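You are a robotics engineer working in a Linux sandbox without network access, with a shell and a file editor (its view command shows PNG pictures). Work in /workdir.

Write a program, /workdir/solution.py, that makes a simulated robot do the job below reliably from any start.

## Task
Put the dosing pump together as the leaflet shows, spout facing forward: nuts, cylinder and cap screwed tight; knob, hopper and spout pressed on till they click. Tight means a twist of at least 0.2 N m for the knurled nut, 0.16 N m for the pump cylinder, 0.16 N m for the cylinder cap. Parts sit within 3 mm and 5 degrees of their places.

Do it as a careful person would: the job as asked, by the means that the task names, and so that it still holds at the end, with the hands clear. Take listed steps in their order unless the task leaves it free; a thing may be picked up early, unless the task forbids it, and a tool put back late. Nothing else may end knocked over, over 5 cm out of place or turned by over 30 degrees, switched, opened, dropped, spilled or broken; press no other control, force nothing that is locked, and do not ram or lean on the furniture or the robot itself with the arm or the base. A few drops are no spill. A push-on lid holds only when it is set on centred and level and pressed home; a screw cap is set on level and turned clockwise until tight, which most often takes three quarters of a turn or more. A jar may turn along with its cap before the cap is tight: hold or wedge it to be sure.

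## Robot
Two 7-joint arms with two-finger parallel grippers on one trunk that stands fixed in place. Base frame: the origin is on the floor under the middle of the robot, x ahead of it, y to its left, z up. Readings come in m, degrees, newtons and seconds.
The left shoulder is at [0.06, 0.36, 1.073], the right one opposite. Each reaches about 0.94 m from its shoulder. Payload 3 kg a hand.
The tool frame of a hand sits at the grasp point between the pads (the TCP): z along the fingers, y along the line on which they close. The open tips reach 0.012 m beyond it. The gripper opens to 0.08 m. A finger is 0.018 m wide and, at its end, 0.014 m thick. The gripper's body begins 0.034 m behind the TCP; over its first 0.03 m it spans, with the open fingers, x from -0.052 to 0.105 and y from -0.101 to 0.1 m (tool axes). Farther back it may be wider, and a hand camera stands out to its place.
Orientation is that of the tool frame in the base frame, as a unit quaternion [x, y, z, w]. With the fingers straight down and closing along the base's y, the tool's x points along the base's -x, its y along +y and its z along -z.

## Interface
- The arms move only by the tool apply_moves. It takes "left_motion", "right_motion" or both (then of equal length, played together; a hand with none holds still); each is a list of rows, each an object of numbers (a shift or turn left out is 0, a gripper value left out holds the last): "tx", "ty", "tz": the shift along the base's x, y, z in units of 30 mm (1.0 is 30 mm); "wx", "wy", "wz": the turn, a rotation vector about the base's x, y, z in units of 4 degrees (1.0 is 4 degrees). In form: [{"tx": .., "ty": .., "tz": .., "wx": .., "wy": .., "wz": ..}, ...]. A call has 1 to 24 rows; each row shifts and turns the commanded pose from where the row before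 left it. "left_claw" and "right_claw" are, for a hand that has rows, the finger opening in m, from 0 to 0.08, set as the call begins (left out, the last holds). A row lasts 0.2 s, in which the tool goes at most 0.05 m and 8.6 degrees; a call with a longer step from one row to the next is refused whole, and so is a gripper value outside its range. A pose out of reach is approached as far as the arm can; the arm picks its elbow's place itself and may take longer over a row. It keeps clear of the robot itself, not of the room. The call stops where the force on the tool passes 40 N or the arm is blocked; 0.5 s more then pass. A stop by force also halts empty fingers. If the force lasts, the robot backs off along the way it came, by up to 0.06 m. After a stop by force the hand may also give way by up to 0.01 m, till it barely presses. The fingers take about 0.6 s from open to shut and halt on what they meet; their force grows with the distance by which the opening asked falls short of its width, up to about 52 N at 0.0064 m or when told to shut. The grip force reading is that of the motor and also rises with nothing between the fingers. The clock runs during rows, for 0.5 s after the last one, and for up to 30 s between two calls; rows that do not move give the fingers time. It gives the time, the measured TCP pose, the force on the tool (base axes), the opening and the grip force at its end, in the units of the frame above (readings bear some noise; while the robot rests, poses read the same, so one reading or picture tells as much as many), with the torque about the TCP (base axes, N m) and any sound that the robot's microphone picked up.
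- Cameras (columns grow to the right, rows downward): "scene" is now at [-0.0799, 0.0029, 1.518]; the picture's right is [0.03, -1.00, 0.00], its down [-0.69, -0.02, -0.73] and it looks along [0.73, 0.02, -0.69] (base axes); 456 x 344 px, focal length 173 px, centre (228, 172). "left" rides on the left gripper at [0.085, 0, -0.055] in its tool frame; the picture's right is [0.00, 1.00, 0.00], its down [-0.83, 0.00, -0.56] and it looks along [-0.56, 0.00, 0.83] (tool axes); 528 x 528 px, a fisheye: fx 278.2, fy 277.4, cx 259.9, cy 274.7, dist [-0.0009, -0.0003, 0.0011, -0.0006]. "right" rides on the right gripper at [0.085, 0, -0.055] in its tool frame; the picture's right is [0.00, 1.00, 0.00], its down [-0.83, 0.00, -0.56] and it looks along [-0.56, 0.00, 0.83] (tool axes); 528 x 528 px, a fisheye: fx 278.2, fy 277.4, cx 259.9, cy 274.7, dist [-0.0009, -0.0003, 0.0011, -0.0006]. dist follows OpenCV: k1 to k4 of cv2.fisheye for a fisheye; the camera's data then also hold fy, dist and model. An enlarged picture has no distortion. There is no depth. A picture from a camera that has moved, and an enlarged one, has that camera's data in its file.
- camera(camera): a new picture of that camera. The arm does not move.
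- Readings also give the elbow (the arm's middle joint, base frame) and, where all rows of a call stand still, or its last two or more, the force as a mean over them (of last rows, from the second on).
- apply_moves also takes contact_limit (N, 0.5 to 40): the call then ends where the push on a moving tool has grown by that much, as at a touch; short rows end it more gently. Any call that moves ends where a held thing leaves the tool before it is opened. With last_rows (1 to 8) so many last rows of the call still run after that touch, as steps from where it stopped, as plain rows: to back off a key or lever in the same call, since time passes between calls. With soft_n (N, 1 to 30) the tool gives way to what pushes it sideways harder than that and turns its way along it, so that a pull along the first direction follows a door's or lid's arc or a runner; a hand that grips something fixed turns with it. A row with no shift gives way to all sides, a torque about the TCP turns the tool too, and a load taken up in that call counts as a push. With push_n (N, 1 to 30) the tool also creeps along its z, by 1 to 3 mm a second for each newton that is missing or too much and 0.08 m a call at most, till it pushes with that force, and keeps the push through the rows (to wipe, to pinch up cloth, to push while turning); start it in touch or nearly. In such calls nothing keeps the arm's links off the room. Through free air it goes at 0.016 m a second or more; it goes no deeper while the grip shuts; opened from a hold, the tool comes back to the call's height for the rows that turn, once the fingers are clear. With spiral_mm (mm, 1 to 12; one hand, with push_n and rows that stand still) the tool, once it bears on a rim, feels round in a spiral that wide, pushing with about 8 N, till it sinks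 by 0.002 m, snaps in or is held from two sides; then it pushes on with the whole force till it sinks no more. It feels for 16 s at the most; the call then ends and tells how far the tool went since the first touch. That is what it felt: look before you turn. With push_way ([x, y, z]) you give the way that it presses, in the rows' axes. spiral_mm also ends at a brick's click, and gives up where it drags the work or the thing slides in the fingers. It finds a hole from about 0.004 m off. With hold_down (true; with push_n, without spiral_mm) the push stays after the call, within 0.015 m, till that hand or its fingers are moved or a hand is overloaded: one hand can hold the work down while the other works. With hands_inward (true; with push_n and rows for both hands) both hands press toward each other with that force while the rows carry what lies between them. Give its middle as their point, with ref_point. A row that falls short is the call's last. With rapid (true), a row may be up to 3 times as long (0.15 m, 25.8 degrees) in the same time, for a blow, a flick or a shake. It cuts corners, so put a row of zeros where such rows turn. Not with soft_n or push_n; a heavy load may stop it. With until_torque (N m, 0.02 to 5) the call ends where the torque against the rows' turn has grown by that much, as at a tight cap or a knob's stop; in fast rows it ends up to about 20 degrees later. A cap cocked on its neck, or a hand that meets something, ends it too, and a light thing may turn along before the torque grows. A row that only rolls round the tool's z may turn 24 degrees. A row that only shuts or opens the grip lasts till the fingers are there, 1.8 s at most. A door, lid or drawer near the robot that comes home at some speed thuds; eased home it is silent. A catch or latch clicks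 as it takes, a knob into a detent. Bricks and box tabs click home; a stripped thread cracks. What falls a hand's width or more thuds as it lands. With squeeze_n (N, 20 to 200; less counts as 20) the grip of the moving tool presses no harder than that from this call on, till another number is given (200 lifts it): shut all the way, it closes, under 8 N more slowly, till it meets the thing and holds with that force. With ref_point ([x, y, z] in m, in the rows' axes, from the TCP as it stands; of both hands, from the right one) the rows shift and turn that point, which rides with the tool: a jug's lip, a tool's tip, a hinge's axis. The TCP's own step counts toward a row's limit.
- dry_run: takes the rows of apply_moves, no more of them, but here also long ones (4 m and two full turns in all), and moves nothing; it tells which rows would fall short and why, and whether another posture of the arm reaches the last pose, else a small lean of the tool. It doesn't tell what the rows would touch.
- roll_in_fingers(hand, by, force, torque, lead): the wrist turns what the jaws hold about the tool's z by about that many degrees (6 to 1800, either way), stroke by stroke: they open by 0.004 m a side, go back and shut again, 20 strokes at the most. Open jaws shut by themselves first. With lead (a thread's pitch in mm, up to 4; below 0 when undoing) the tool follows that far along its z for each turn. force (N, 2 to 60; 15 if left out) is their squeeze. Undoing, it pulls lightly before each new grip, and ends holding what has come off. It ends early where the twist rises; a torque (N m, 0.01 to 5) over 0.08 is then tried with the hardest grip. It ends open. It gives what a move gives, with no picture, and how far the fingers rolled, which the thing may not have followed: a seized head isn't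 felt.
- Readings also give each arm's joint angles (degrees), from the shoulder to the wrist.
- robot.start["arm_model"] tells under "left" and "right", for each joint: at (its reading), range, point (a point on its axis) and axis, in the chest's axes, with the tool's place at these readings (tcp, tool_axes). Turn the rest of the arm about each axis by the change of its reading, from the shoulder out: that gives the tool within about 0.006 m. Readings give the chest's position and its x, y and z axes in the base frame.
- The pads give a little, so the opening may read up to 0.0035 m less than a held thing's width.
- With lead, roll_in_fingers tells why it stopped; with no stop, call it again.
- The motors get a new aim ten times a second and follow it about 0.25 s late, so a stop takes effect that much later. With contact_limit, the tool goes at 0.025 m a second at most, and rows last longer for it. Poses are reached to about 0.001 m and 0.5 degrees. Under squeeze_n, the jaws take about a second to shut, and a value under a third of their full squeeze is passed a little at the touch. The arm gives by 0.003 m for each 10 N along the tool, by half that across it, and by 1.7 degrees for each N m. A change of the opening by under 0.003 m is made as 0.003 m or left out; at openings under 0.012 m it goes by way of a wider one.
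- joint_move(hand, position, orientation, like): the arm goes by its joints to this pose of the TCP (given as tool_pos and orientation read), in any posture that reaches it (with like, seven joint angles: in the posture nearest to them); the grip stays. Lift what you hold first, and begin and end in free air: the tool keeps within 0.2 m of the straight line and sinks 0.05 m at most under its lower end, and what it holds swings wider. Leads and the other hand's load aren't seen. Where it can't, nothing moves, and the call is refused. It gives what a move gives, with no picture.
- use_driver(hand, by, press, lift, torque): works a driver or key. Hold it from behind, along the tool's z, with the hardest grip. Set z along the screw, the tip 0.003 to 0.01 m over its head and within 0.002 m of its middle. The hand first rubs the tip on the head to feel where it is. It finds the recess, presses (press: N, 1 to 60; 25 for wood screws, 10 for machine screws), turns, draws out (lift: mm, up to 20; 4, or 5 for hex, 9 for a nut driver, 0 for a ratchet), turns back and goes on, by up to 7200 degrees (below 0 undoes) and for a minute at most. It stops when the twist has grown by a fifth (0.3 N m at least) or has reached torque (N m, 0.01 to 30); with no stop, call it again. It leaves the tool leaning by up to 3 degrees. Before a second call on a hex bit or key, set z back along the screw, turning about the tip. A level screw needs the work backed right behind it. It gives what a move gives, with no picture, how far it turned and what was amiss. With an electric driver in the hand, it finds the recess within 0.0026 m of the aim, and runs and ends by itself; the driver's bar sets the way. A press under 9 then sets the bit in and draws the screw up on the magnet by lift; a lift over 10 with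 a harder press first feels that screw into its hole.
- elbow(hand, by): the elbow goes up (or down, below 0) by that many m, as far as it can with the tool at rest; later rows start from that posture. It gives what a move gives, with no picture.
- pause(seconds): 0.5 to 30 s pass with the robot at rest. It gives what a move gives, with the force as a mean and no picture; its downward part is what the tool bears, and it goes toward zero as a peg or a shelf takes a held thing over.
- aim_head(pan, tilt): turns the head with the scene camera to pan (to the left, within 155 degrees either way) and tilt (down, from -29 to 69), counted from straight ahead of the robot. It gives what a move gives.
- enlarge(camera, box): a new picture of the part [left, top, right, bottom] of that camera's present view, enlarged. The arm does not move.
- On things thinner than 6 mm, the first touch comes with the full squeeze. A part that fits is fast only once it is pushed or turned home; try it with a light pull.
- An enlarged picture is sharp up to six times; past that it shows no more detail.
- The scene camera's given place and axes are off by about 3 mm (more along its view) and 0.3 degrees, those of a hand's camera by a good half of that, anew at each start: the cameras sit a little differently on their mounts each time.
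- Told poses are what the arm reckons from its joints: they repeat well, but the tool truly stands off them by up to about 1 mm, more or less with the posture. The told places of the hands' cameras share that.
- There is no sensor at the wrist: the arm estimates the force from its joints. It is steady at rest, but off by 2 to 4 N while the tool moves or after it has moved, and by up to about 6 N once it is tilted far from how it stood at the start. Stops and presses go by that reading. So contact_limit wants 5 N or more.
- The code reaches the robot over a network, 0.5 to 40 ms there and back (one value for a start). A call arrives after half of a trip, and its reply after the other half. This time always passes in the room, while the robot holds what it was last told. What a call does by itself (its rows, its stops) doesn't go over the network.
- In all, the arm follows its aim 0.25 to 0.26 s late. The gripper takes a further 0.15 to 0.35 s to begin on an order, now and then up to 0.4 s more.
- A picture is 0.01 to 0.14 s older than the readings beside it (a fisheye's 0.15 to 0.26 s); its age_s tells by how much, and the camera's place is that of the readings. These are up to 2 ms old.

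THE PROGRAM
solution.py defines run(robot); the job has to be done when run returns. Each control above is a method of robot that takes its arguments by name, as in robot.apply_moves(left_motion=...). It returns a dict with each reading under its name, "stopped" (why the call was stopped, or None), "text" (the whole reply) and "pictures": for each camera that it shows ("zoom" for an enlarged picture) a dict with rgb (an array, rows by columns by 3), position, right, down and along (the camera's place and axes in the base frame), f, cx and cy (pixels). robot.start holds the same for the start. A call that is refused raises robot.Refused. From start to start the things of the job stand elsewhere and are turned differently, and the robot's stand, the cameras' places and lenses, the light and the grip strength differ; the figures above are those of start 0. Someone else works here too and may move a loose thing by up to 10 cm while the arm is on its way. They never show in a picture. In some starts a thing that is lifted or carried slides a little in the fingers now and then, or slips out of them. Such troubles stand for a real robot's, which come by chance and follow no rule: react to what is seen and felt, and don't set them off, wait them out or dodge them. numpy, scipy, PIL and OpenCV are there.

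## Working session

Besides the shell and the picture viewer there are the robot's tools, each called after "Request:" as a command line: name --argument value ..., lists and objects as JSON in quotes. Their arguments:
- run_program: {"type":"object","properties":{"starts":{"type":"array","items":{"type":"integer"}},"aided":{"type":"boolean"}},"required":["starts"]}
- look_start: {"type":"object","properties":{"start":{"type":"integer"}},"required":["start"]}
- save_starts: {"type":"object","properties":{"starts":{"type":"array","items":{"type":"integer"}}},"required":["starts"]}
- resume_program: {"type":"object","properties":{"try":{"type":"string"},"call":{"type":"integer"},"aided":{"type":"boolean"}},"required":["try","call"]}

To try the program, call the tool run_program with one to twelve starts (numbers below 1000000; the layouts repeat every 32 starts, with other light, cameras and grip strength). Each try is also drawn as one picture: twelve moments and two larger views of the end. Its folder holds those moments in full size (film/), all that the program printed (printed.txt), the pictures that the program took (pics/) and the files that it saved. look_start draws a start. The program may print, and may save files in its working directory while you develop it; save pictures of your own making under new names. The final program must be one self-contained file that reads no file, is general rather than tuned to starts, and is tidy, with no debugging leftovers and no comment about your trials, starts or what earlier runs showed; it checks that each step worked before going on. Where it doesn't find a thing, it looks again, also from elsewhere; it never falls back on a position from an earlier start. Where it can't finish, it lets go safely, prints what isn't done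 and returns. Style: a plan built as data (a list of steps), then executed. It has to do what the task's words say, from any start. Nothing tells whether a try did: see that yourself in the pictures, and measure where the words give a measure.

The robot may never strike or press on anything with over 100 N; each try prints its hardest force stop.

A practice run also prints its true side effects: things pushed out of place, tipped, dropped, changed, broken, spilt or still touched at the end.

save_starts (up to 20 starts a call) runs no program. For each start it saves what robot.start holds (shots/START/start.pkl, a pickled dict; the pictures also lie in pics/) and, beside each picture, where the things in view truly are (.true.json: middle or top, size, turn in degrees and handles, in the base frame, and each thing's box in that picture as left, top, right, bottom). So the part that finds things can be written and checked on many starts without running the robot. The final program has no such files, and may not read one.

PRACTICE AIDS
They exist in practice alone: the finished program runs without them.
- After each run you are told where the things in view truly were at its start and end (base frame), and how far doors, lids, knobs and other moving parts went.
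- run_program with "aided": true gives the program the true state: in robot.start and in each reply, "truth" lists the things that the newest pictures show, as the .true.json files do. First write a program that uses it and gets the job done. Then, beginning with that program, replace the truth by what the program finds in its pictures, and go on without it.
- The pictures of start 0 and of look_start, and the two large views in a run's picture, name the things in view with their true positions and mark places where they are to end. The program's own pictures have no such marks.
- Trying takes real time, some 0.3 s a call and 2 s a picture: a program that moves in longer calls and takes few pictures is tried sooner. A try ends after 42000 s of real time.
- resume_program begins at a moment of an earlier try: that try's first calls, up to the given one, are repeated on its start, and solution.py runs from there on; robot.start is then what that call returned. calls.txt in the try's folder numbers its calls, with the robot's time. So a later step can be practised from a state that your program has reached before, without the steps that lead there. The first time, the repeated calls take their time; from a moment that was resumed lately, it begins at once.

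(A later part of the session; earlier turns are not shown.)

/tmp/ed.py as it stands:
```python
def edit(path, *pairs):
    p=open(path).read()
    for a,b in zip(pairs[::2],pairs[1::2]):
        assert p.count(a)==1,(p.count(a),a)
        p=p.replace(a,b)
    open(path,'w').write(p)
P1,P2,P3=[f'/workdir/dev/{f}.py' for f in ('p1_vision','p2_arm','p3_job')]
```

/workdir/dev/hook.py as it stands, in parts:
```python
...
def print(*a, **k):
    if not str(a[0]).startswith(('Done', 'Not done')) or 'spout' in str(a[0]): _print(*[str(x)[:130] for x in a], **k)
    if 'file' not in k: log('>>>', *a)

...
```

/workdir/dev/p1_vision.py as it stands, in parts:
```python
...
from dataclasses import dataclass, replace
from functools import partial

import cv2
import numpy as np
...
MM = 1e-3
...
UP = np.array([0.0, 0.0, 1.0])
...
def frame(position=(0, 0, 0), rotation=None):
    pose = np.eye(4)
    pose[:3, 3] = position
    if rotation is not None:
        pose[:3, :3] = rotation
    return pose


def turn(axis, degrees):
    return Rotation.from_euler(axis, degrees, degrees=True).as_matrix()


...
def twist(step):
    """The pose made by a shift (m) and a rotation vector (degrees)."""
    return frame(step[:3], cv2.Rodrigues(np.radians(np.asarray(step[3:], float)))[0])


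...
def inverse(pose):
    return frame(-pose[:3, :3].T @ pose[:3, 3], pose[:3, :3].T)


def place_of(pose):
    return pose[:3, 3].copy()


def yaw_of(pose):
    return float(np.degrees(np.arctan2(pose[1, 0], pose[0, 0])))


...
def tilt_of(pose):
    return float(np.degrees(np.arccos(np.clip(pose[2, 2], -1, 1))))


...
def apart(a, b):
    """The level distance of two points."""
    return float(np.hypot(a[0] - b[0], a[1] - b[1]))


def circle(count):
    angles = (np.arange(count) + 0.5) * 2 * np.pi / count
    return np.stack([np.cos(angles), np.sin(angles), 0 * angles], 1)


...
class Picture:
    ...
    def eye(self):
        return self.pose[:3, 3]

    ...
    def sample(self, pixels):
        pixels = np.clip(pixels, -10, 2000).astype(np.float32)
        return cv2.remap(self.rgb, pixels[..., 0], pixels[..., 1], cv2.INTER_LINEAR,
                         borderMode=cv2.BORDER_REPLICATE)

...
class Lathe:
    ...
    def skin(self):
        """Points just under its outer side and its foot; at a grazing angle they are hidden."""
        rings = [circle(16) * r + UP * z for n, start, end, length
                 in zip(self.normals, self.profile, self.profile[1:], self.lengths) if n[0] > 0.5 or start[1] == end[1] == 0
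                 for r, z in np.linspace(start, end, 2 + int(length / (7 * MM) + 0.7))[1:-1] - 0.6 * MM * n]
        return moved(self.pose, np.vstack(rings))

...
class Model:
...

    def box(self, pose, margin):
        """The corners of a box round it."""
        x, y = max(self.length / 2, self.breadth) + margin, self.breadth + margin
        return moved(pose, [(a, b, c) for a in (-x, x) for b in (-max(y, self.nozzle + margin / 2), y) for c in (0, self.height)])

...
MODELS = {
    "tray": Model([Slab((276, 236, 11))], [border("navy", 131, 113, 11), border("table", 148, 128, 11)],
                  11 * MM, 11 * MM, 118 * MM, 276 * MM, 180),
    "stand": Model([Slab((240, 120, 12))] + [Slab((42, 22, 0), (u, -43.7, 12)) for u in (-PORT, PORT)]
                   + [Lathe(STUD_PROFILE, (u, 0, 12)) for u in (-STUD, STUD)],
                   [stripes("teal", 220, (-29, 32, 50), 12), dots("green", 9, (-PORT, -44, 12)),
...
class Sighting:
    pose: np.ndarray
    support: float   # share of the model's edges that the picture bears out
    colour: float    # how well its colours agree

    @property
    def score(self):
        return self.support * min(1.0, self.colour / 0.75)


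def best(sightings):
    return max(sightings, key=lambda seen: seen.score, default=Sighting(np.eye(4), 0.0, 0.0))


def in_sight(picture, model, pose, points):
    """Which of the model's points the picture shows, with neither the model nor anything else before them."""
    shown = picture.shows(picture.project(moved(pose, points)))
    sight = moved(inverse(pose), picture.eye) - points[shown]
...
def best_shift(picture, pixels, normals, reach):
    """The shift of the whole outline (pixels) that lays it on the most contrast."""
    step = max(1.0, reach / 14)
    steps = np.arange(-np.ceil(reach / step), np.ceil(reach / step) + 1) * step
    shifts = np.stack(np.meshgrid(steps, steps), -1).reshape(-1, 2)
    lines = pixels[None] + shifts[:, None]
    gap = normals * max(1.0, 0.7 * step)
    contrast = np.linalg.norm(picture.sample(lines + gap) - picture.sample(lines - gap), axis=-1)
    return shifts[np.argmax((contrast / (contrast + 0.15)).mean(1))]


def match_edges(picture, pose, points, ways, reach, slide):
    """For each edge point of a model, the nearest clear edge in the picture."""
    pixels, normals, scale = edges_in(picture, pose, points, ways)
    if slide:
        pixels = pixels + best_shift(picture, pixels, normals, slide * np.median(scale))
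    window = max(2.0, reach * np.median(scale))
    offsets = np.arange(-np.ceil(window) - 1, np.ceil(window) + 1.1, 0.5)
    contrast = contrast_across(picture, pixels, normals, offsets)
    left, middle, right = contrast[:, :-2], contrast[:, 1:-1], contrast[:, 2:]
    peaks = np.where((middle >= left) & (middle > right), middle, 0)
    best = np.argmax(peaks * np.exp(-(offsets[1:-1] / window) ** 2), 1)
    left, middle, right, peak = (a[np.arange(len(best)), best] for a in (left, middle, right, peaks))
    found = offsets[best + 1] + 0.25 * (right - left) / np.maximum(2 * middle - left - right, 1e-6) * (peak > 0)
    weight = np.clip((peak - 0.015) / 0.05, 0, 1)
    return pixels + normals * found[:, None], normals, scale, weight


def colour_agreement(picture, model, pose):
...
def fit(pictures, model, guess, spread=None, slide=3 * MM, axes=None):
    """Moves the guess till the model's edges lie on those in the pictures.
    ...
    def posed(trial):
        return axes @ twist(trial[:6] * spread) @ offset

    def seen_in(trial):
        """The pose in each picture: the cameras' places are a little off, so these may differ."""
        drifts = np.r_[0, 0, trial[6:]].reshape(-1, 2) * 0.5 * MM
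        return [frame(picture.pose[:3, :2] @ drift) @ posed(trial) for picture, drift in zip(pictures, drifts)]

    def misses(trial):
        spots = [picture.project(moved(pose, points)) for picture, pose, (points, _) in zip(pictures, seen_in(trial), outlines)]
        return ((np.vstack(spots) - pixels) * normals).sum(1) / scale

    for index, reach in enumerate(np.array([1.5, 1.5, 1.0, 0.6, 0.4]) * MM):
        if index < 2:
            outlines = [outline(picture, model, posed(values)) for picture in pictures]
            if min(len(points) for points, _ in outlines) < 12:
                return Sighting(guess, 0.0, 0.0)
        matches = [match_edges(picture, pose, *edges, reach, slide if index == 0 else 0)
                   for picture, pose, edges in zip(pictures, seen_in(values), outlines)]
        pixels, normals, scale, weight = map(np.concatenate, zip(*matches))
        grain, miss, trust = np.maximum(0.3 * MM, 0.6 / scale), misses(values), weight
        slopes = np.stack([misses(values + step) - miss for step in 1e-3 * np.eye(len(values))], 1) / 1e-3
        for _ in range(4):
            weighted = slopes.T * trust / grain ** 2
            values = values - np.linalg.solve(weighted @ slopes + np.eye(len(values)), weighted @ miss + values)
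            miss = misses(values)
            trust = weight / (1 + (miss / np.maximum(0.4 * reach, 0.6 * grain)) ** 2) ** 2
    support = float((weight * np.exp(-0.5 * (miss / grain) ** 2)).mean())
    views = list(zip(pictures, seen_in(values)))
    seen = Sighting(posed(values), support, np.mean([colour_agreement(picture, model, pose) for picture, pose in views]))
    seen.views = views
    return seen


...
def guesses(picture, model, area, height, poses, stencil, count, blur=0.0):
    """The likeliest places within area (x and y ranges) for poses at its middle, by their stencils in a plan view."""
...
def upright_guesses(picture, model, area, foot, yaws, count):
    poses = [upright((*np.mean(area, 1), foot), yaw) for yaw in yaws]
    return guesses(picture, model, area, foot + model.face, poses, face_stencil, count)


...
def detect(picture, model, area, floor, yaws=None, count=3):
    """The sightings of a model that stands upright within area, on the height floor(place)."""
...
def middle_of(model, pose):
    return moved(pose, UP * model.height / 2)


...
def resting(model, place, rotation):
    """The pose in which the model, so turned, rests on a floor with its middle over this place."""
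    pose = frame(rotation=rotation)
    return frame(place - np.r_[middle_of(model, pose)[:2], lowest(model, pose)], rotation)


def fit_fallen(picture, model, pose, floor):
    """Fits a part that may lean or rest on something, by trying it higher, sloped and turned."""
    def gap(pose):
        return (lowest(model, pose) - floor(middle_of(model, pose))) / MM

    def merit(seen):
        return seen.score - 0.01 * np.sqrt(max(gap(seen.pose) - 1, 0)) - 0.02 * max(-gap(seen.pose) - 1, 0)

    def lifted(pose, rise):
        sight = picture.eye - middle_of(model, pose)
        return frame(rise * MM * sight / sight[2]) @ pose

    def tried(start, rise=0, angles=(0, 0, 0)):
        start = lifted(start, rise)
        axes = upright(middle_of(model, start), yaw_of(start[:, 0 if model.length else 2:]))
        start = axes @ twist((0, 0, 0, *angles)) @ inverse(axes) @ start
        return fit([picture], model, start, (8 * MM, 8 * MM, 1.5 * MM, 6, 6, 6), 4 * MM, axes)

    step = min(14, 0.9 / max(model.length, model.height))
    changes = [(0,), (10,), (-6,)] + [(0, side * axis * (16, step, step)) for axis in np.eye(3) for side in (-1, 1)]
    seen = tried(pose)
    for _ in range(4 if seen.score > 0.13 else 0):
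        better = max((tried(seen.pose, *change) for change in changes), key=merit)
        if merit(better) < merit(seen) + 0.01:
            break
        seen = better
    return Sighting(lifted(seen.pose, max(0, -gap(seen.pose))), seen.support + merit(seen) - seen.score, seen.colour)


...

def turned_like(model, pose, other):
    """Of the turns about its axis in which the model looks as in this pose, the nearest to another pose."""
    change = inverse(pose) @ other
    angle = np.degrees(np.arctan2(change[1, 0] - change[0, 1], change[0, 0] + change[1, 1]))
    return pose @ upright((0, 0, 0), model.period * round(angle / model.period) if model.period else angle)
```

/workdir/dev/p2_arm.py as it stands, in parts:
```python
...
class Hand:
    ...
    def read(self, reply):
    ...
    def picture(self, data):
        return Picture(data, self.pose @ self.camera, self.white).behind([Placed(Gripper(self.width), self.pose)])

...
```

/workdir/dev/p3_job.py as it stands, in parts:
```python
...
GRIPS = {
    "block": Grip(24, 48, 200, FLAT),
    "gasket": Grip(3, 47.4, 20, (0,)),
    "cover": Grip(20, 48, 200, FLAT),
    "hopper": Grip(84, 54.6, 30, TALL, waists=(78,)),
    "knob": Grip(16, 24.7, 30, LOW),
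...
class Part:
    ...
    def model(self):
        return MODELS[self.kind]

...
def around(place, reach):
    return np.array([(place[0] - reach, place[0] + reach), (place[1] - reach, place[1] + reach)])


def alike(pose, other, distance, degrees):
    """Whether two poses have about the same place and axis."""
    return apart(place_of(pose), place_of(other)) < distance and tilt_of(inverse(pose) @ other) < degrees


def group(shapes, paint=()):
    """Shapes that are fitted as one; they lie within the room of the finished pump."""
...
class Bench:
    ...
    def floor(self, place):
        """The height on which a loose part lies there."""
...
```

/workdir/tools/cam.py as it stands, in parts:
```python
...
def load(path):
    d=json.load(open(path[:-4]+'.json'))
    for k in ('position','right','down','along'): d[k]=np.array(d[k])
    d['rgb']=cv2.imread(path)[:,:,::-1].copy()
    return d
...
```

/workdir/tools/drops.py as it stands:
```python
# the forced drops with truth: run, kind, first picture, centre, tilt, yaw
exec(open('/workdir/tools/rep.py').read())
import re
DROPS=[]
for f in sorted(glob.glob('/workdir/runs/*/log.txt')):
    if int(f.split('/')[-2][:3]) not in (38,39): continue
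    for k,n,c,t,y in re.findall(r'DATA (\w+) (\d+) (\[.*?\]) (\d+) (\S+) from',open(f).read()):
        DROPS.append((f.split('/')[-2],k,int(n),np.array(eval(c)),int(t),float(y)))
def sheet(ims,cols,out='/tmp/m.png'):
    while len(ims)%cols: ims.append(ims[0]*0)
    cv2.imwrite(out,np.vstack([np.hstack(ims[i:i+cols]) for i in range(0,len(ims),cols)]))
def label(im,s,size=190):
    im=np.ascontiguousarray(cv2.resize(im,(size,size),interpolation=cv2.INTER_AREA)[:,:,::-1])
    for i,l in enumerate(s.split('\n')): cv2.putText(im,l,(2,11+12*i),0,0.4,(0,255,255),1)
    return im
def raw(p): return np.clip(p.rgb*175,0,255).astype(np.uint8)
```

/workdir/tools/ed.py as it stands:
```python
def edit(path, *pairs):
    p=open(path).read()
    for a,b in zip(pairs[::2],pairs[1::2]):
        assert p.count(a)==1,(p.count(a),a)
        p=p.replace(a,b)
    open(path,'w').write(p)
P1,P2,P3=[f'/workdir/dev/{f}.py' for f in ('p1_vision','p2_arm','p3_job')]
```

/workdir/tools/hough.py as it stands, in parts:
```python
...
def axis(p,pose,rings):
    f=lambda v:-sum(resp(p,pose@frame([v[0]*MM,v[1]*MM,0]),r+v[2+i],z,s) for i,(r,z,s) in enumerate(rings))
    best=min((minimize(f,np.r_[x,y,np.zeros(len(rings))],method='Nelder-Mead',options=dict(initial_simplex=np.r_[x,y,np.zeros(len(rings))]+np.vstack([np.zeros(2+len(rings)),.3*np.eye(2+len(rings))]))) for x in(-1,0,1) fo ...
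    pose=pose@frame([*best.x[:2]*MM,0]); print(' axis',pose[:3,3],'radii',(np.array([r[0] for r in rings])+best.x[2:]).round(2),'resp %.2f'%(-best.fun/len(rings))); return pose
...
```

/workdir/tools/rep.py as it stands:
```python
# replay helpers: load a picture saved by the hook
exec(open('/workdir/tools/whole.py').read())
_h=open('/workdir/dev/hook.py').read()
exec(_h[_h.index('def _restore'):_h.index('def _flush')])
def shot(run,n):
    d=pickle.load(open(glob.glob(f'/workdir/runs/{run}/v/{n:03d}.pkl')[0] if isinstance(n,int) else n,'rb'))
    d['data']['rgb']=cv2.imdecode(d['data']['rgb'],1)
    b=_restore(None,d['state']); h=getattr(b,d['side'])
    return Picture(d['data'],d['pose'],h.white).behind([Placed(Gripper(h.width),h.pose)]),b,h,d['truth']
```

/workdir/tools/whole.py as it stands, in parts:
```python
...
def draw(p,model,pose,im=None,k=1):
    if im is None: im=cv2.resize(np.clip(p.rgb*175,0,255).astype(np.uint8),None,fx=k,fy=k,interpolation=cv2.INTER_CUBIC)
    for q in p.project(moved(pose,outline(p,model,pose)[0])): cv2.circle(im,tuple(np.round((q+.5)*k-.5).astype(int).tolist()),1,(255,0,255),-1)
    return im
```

```bash
cd /workdir
cat > /tmp/e5.py <<'EOF'
exec(open('/workdir/tools/ed.py').read())
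edit(P1,
'''    support: float   # share of the model's edges that the picture bears out
    colour: float    # how well its colours agree
''','''    support: float = 0.0   # the share of the model's edges that the pictures bear out
    colour: float = 0.0    # how well its colours agree
    evidence: float = 0.0  # the length (mm) of clear edges that it accounts for, beyond what chance would give
''',
'''        return self.support * min(1.0, self.colour / 0.75)


def best(sightings):
    return max(sightings, key=lambda seen: seen.score, default=Sighting(np.eye(4), 0.0, 0.0))
''','''        return self.support * min(1.0, self.colour / 0.75)

    @property
    def merit(self):
        return self.evidence * min(1.0, self.colour / 0.75)


def best(sightings, by="score"):
    return max(sightings, key=attrgetter(by), default=Sighting(np.eye(4)))
''',
'from functools import partial\n','from functools import partial\nfrom operator import attrgetter\n',
'''    step = max(1.0, reach / 14)
''','''    step, thinning = max(1.0, reach / 14), 1 + len(pixels) // 150
    pixels, normals = pixels[::thinning], normals[::thinning]
''',
'''    weight = np.clip((peak - 0.015) / 0.05, 0, 1)
    return pixels + normals * found[:, None], normals, scale, weight
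''','''    return pixels + normals * found[:, None], normals, scale, peak


def edge_evidence(picture, pixels, normals, scale, contrast):
    """The length (mm) of picture that each matched point stands for, and how clearly an edge runs its way there."""
    distances = np.linalg.norm(pixels[:, None] - pixels[None], axis=-1) / np.median(scale)
    lengths = 2.5 / np.exp(-0.5 * (distances / MM) ** 2).sum(1)
    along = normals[None, :, ::-1] * [1, -1]
    clarity = np.maximum(contrast - np.linalg.norm(picture.sample(pixels + along) - picture.sample(pixels - along), axis=-1)[0] / 2, 0)
    return lengths, clarity ** 2 / (clarity ** 2 + 0.02 ** 2)
''',
'return Sighting(guess, 0.0, 0.0)','return Sighting(guess)',
'''        pixels, normals, scale, weight = map(np.concatenate, zip(*matches))
        grain, miss, trust = np.maximum(0.3 * MM, 0.6 / scale), misses(values), weight
''','''        pixels, normals, scale, contrast = map(np.concatenate, zip(*matches))
        grain, miss = np.maximum(0.3 * MM, 0.6 / scale), misses(values)
        trust = weight = np.clip((contrast - 0.015) / 0.05, 0, 1)
''',
'''    support = float((weight * np.exp(-0.5 * (miss / grain) ** 2)).mean())
    views = list(zip(pictures, seen_in(values)))
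    seen = Sighting(posed(values), support, np.mean([colour_agreement(picture, model, pose) for picture, pose in views]))
    seen.views = views
    return seen
''','''    hits = np.exp(-0.5 * (miss / grain) ** 2)
    lengths, clarity = np.hstack([edge_evidence(picture, *match) for picture, match in zip(pictures, matches)])
    colour = np.mean([colour_agreement(picture, model, pose) for picture, pose in zip(pictures, seen_in(values))])
    return Sighting(posed(values), (weight * hits).mean(), colour, lengths @ (clarity * hits - 0.25) / len(pictures))
''',
'''        """Points just under its outer side and its foot; at a grazing angle they are hidden."""''',
'''        """Points just under its outer side and its ends; at a grazing angle they are hidden."""''',
'if n[0] > 0.5 or start[1] == end[1] == 0\n','if n[0] > -0.3\n')
s=open(P1).read()
a=s.index('def fit_fallen('); b=s.index('def turned_like')
s=s[:a]+'''def stray_guesses(picture, model, area, floor):
    """The likeliest poses within area of a model that may stand, lean, lie or be upside down."""
    place = np.r_[np.mean(area, 1), floor(np.mean(area, 1))]
    poses = [seen.pose for seen in detect(picture, model, area, floor)]
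    if model.length:
        poses += upright_guesses(picture, model, area, place[2] + 20 * MM, np.arange(0, model.period, 4), 2)
    for tilt in () if not model.coat else (45, 90, 135, 180) if model.squat else (65, 90):
        yaws = np.arange(0, 360, 360 if tilt == 180 else 20 if model.squat else 7.5)
        postures = [resting(model, place, turn("ZYZ", (yaw, tilt, roll))) for yaw in yaws for roll in ((9, 171) if model.nozzle else (0,))]
        height = middle_of(model, postures[0])[2]
        for pose in guesses(picture, model.all_over(), area, height, postures, partial(cast_stencil, picture, height), 2, model.height / 80):
            middle = middle_of(model, pose)
            poses.append(along_sight(picture, pose, middle, floor(middle) - place[2]))
    return poses


def along_sight(picture, pose, point, rise):
    """The pose, risen by so much while this point of it stays where the picture shows it."""
    sight = picture.eye - point
    return frame(rise * sight / sight[2]) @ pose


def look_alikes(pictures, model, pose):
    """Poses for which this one is easily taken: nearer or farther, shifted, tipped or end for end."""
    middle, step = frame(UP * model.height / 2), min(25, 0.9 / max(model.length, model.height))
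    changes = [(0, 0, 0, 0, 0, 0)]
    for side in (-1, 1):
        if model.length:
            changes += [(0, 0, 0, 16 * side, 0, 0), (0, 0, 0, 0, step * side, 0), (0, 0, 0, 0, 0, step * side)]
        if model.coat:
            changes += [(0, 0, 0, step * side, 0, 0), (0, 0, 0, 0, step * side, 0), (0, 0, 8 * MM * side, 0, 0, 0)]
        if model.nozzle:
            changes += [(0, 0, 0, 0, 0, 20 * side), (0, 0, 0, 0, 0, 165 * side)]
    if model.coat:
        changes.append((0, 0, 0, 0, 180, 0))
    return ([pose @ middle @ twist(change) @ inverse(middle) for change in changes]
            + [along_sight(picture, pose, middle_of(model, pose), rise * MM) for picture in pictures for rise in (-10, 10)])


def fit_freely(pictures, model, pose):
    """Fits a model in any posture."""
    tilt = 6 if model.coat or model.length else 1e-3
    return fit(pictures, model.all_over(), pose, [4 * MM] * 3 + [tilt] * 3, 4 * MM, frame(middle_of(model, pose)))


def detect_stray(pictures, model, area, floor, is_new, count):
    """The best few sightings within area of a model that may rest in any posture, if is_new(pose)."""
    def fits(poses):
        return [seen for seen in (fit_freely(pictures, model, pose) for pose in poses) if is_new(seen.pose)]

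    found, rough = [], fits(pose for picture in pictures for pose in stray_guesses(picture, model, area, floor))
    while rough and len(found) < count:
        seen = best(rough, "merit")
        rough = [other for other in rough if not alike(other.pose, seen.pose, 6 * MM, 20)]
        for _ in range(5):
            better = best(fits(look_alikes(pictures, model, seen.pose)), "merit")
            if better.merit < max(seen.merit + 1, 0):
                break
            seen = better
        found.append(seen)
    return found


'''+s[b:]
s=s.replace('''def circle(count):''','''def alike(pose, other, distance, degrees):
    """Whether two poses have about the same place and axis."""
    return apart(place_of(pose), place_of(other)) < distance and tilt_of(inverse(pose) @ other) < degrees


def circle(count):''')
s=s.replace('''    def box(self, pose, margin):''','''    @cache
    def all_over(self):
        """The same with the colour that it shows in any posture."""
        return replace(self, paint=[(self.coat, self.shapes[0].skin())]) if self.coat else self

    def box(self, pose, margin):''').replace('from functools import partial','from functools import cache, partial')
open(P1,'w').write(s)
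edit(P3,'''def alike(pose, other, distance, degrees):
    """Whether two poses have about the same place and axis."""
    return apart(place_of(pose), place_of(other)) < distance and tilt_of(inverse(pose) @ other) < degrees


''','')
EOF
python3 /tmp/e5.py
cat > tools/t_stray.py <<'EOF'
# t_stray.py MODE(pair|scan|none) [kinds or indices]   (none = looks for a kind that isn't there)
import os; os.environ['OMP_NUM_THREADS']=os.environ['OPENBLAS_NUM_THREADS']='1'
exec(open('/workdir/tools/drops.py').read())
cv2.setNumThreads(1)
if os.environ.get('X'): exec(open(os.environ['X']).read())
from multiprocessing import Pool
REFS=pickle.load(open('/workdir/data/refs.pkl','rb'))
mode=sys.argv[1]; sel=sys.argv[2].split(',') if len(sys.argv)>2 else None
def right(m,pose,ref,tol):
    ch=inverse(ref)@pose
    return np.linalg.norm(middle_of(m,pose)-middle_of(m,ref))<tol and (not m.coat or tilt_of(ch)<15) and (not m.nozzle or abs(yaw_of(ch))<20)
def one(i):
    run,k,n,c,t,y=DROPS[i]; m=MODELS[k]; t0=time.process_time(); ref=REFS[DROPS[i][:3]]; mid=middle_of(m,ref); _,b,h,tr=shot(run,n)
    twins=[q.pose for q in b.loose if q.kind==k]
    new=lambda pose: all(apart(middle_of(m,pose),middle_of(m,q))>.012 for q in twins)
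    if mode=='scan':
        area=around(b.last_seen[k],.17); area[0]=np.clip(area[0],b.front,b.back+.05)
        halves = [[(low, (low + high) / 2), ((low + high) / 2, high)] for low, high in area]
        tiles = [np.array([xs, ys]) for xs in halves[0] for ys in halves[1]]
        fs=[s for j,tile in enumerate(tiles) for s in detect_stray([shot(run,n+1+j)[0]],m,tile,b.floor,new,1)]
        good=lambda pose: apart(middle_of(m,pose),mid)<.02; p=shot(run,n+5)[0]
    else:
        ps=[shot(run,n+j)[0] for j in (6,5)]; p=ps[0]
        if mode=='none':
            ks=[x for x in GRIPS if not MODELS[x].length and not any(x in u['name'].split()[-1] and apart(u['centre'],c)<.07 for u in tr)]
            k=ks[i%len(ks)]; m=MODELS[k]; new=lambda pose: True
        fs=detect_stray(ps,m,around(mid+[.008,-.007,0],.025),b.floor,new,3); good=lambda pose: mode!='none' and right(m,pose,ref,.004)
    w=best(fs,'merit'); g=max([s.merit for s in fs if good(s.pose)],default=0); f=max([s.merit for s in fs if not good(s.pose)],default=0)
    return i,good(w.pose),f"{i} {k} {t}: true {g:.0f} false {f:.0f} best @{tilt_of(w.pose):.0f} err {np.round((middle_of(m,w.pose)-mid)*1e3)} col {w.colour:.2f}",label(draw(p,m,w.pose),f'{i} {k} {t}\n{w.merit:.0f} @{tilt_of(w.pose):.0f}'),time.process_time()-t0,g,f,k
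ids=[i for i,d in sorted(enumerate(DROPS),key=lambda d:d[1][1]) if d[:3] in REFS and (not sel and i not in (12,37,53) or sel and (d[1] in sel or str(i) in sel))]
with Pool(2) as P: R=P.map(one,ids,1)
if mode=='none':
    for k in sorted({r[7] for r in R}): print(k,sorted(round(r[6]) for r in R if r[7]==k))
    sheet([r[3] for r in sorted(R,key=lambda r:-r[6])[:12]],6); sys.exit()
bad=[r for r in R if not r[1] or os.environ.get('ALL')]
for r in bad: print(r[2])
print(f'{sum(r[1] for r in R)}/{len(R)} right; cpu {np.mean([r[4] for r in R]):.1f}s each')
print('ok:',' '.join(f"{r[0]}{DROPS[r[0]][1][:3]}:{r[5]:.0f}/{r[6]:.0f}" for r in R if r[1]))
if bad: sheet([r[3] for r in bad],6)
EOF
timeout 570 python3 tools/t_stray.py pair
```

```text
8 cap 0: true 19 false 26 best @118 err [ 39.  32. -16.] col 0.76
44 nut 53: true 0 false 16 best @25 err [ 2.  0. -3.] col 0.86
52/54 right; cpu 7.1s each
ok: 2bal:28/3 3bal:24/7 23bal:9/-4 24bal:30/3 27bal:29/-9 28bal:27/-6 38bal:35/1 41bal:24/-6 42bal:34/2 54bal:26/0 17cap:120/11 33cap:195/42 47cap:134/22 6cyl:145/-26 15cyl:209/0 31cyl:244/-30 45cyl:191/115 55cyl:244/-28 10hop:180/-0 19hop:144/-17 35hop:123/-0 49hop:117/13 56hop:109/-0 9kno:121/28 18kno:110/15 34kno:80/10 48kno:89/22 4nut:84/0 5nut:91/17 13nut:70/18 14nut:64/12 25nut:99/0 29nut:49/0 30nut:55/19 43nut:71/7 7pis:122/54 16pis:141/0 32pis:138/-0 46pis:120/-15 0sea:84/0 1sea:68/14 21sea:72/29 22sea:87/0 26sea:96/0 39sea:78/0 40sea:96/30 51sea:94/0 52sea:102/0 11spo:97/42 20spo:93/17 36spo:84/26 50spo:130/0
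```

```bash
cd /workdir; ls dev/p1_vision.py dev/p2_arm.py dev/p3_job.py; cp dev/p1_vision.py bak/p1_038b.py; timeout 570 python3 tools/t_stray.py scan
```

```text
dev/p1_vision.py
dev/p2_arm.py
dev/p3_job.py
3 ball 162: true 0 false -2 best @0 err [-244.   29.   -0.] col 0.49
23 ball 70: true -4 false 1 best @0 err [-78. -13.  32.] col 0.53
8 cap 0: true 0 false 27 best @89 err [83. 30. -0.] col 1.00
17 cap 35: true 0 false 44 best @7 err [-28. 191. -19.] col 1.00
6 cylinder 90: true 0 false 43 best @164 err [-62.  20.  24.] col 0.93
45 cylinder 90: true 0 false 53 best @176 err [-71.  17.  21.] col 0.86
44 nut 53: true 23 false 68 best @178 err [42. 39.  0.] col 0.65
47/54 right; cpu 7.5s each
ok: 2bal:32/-7 24bal:16/-4 27bal:19/-4 28bal:15/-2 38bal:18/-5 41bal:32/7 42bal:26/0 54bal:12/6 33cap:155/43 47cap:124/45 15cyl:143/-0 31cyl:197/14 55cyl:245/-2 10hop:145/-0 19hop:171/-0 35hop:104/-0 49hop:151/-0 56hop:112/-0 9kno:60/0 18kno:78/6 34kno:10/3 48kno:81/8 4nut:54/-0 5nut:108/1 13nut:23/-0 14nut:30/0 25nut:98/5 29nut:62/3 30nut:54/4 43nut:62/2 7pis:54/-10 16pis:104/39 32pis:138/43 46pis:128/58 0sea:78/0 1sea:32/0 21sea:60/15 22sea:85/0 26sea:65/0 39sea:87/0 40sea:99/22 51sea:101/0 52sea:102/7 11spo:71/12 20spo:79/0 36spo:81/-0 50spo:135/6
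```

```bash
cd /workdir; timeout 570 python3 tools/t_stray.py none
```

```text
ball [-6, -4, -1, 0, 1, 1]
cap [-14, -8, -1, 1, 6]
cylinder [-12, -11, -3]
hopper [0, 0, 0, 0]
knob [0, 0, 0, 0, 0, 0, 0]
nut [0, 0, 0, 0, 0]
piston [-13, -3, 0, 0, 7, 11, 24, 34]
seat [0, 0, 0, 0, 0, 0, 0, 1, 2, 3]
spout [0, 0, 0, 0, 2, 4]
```

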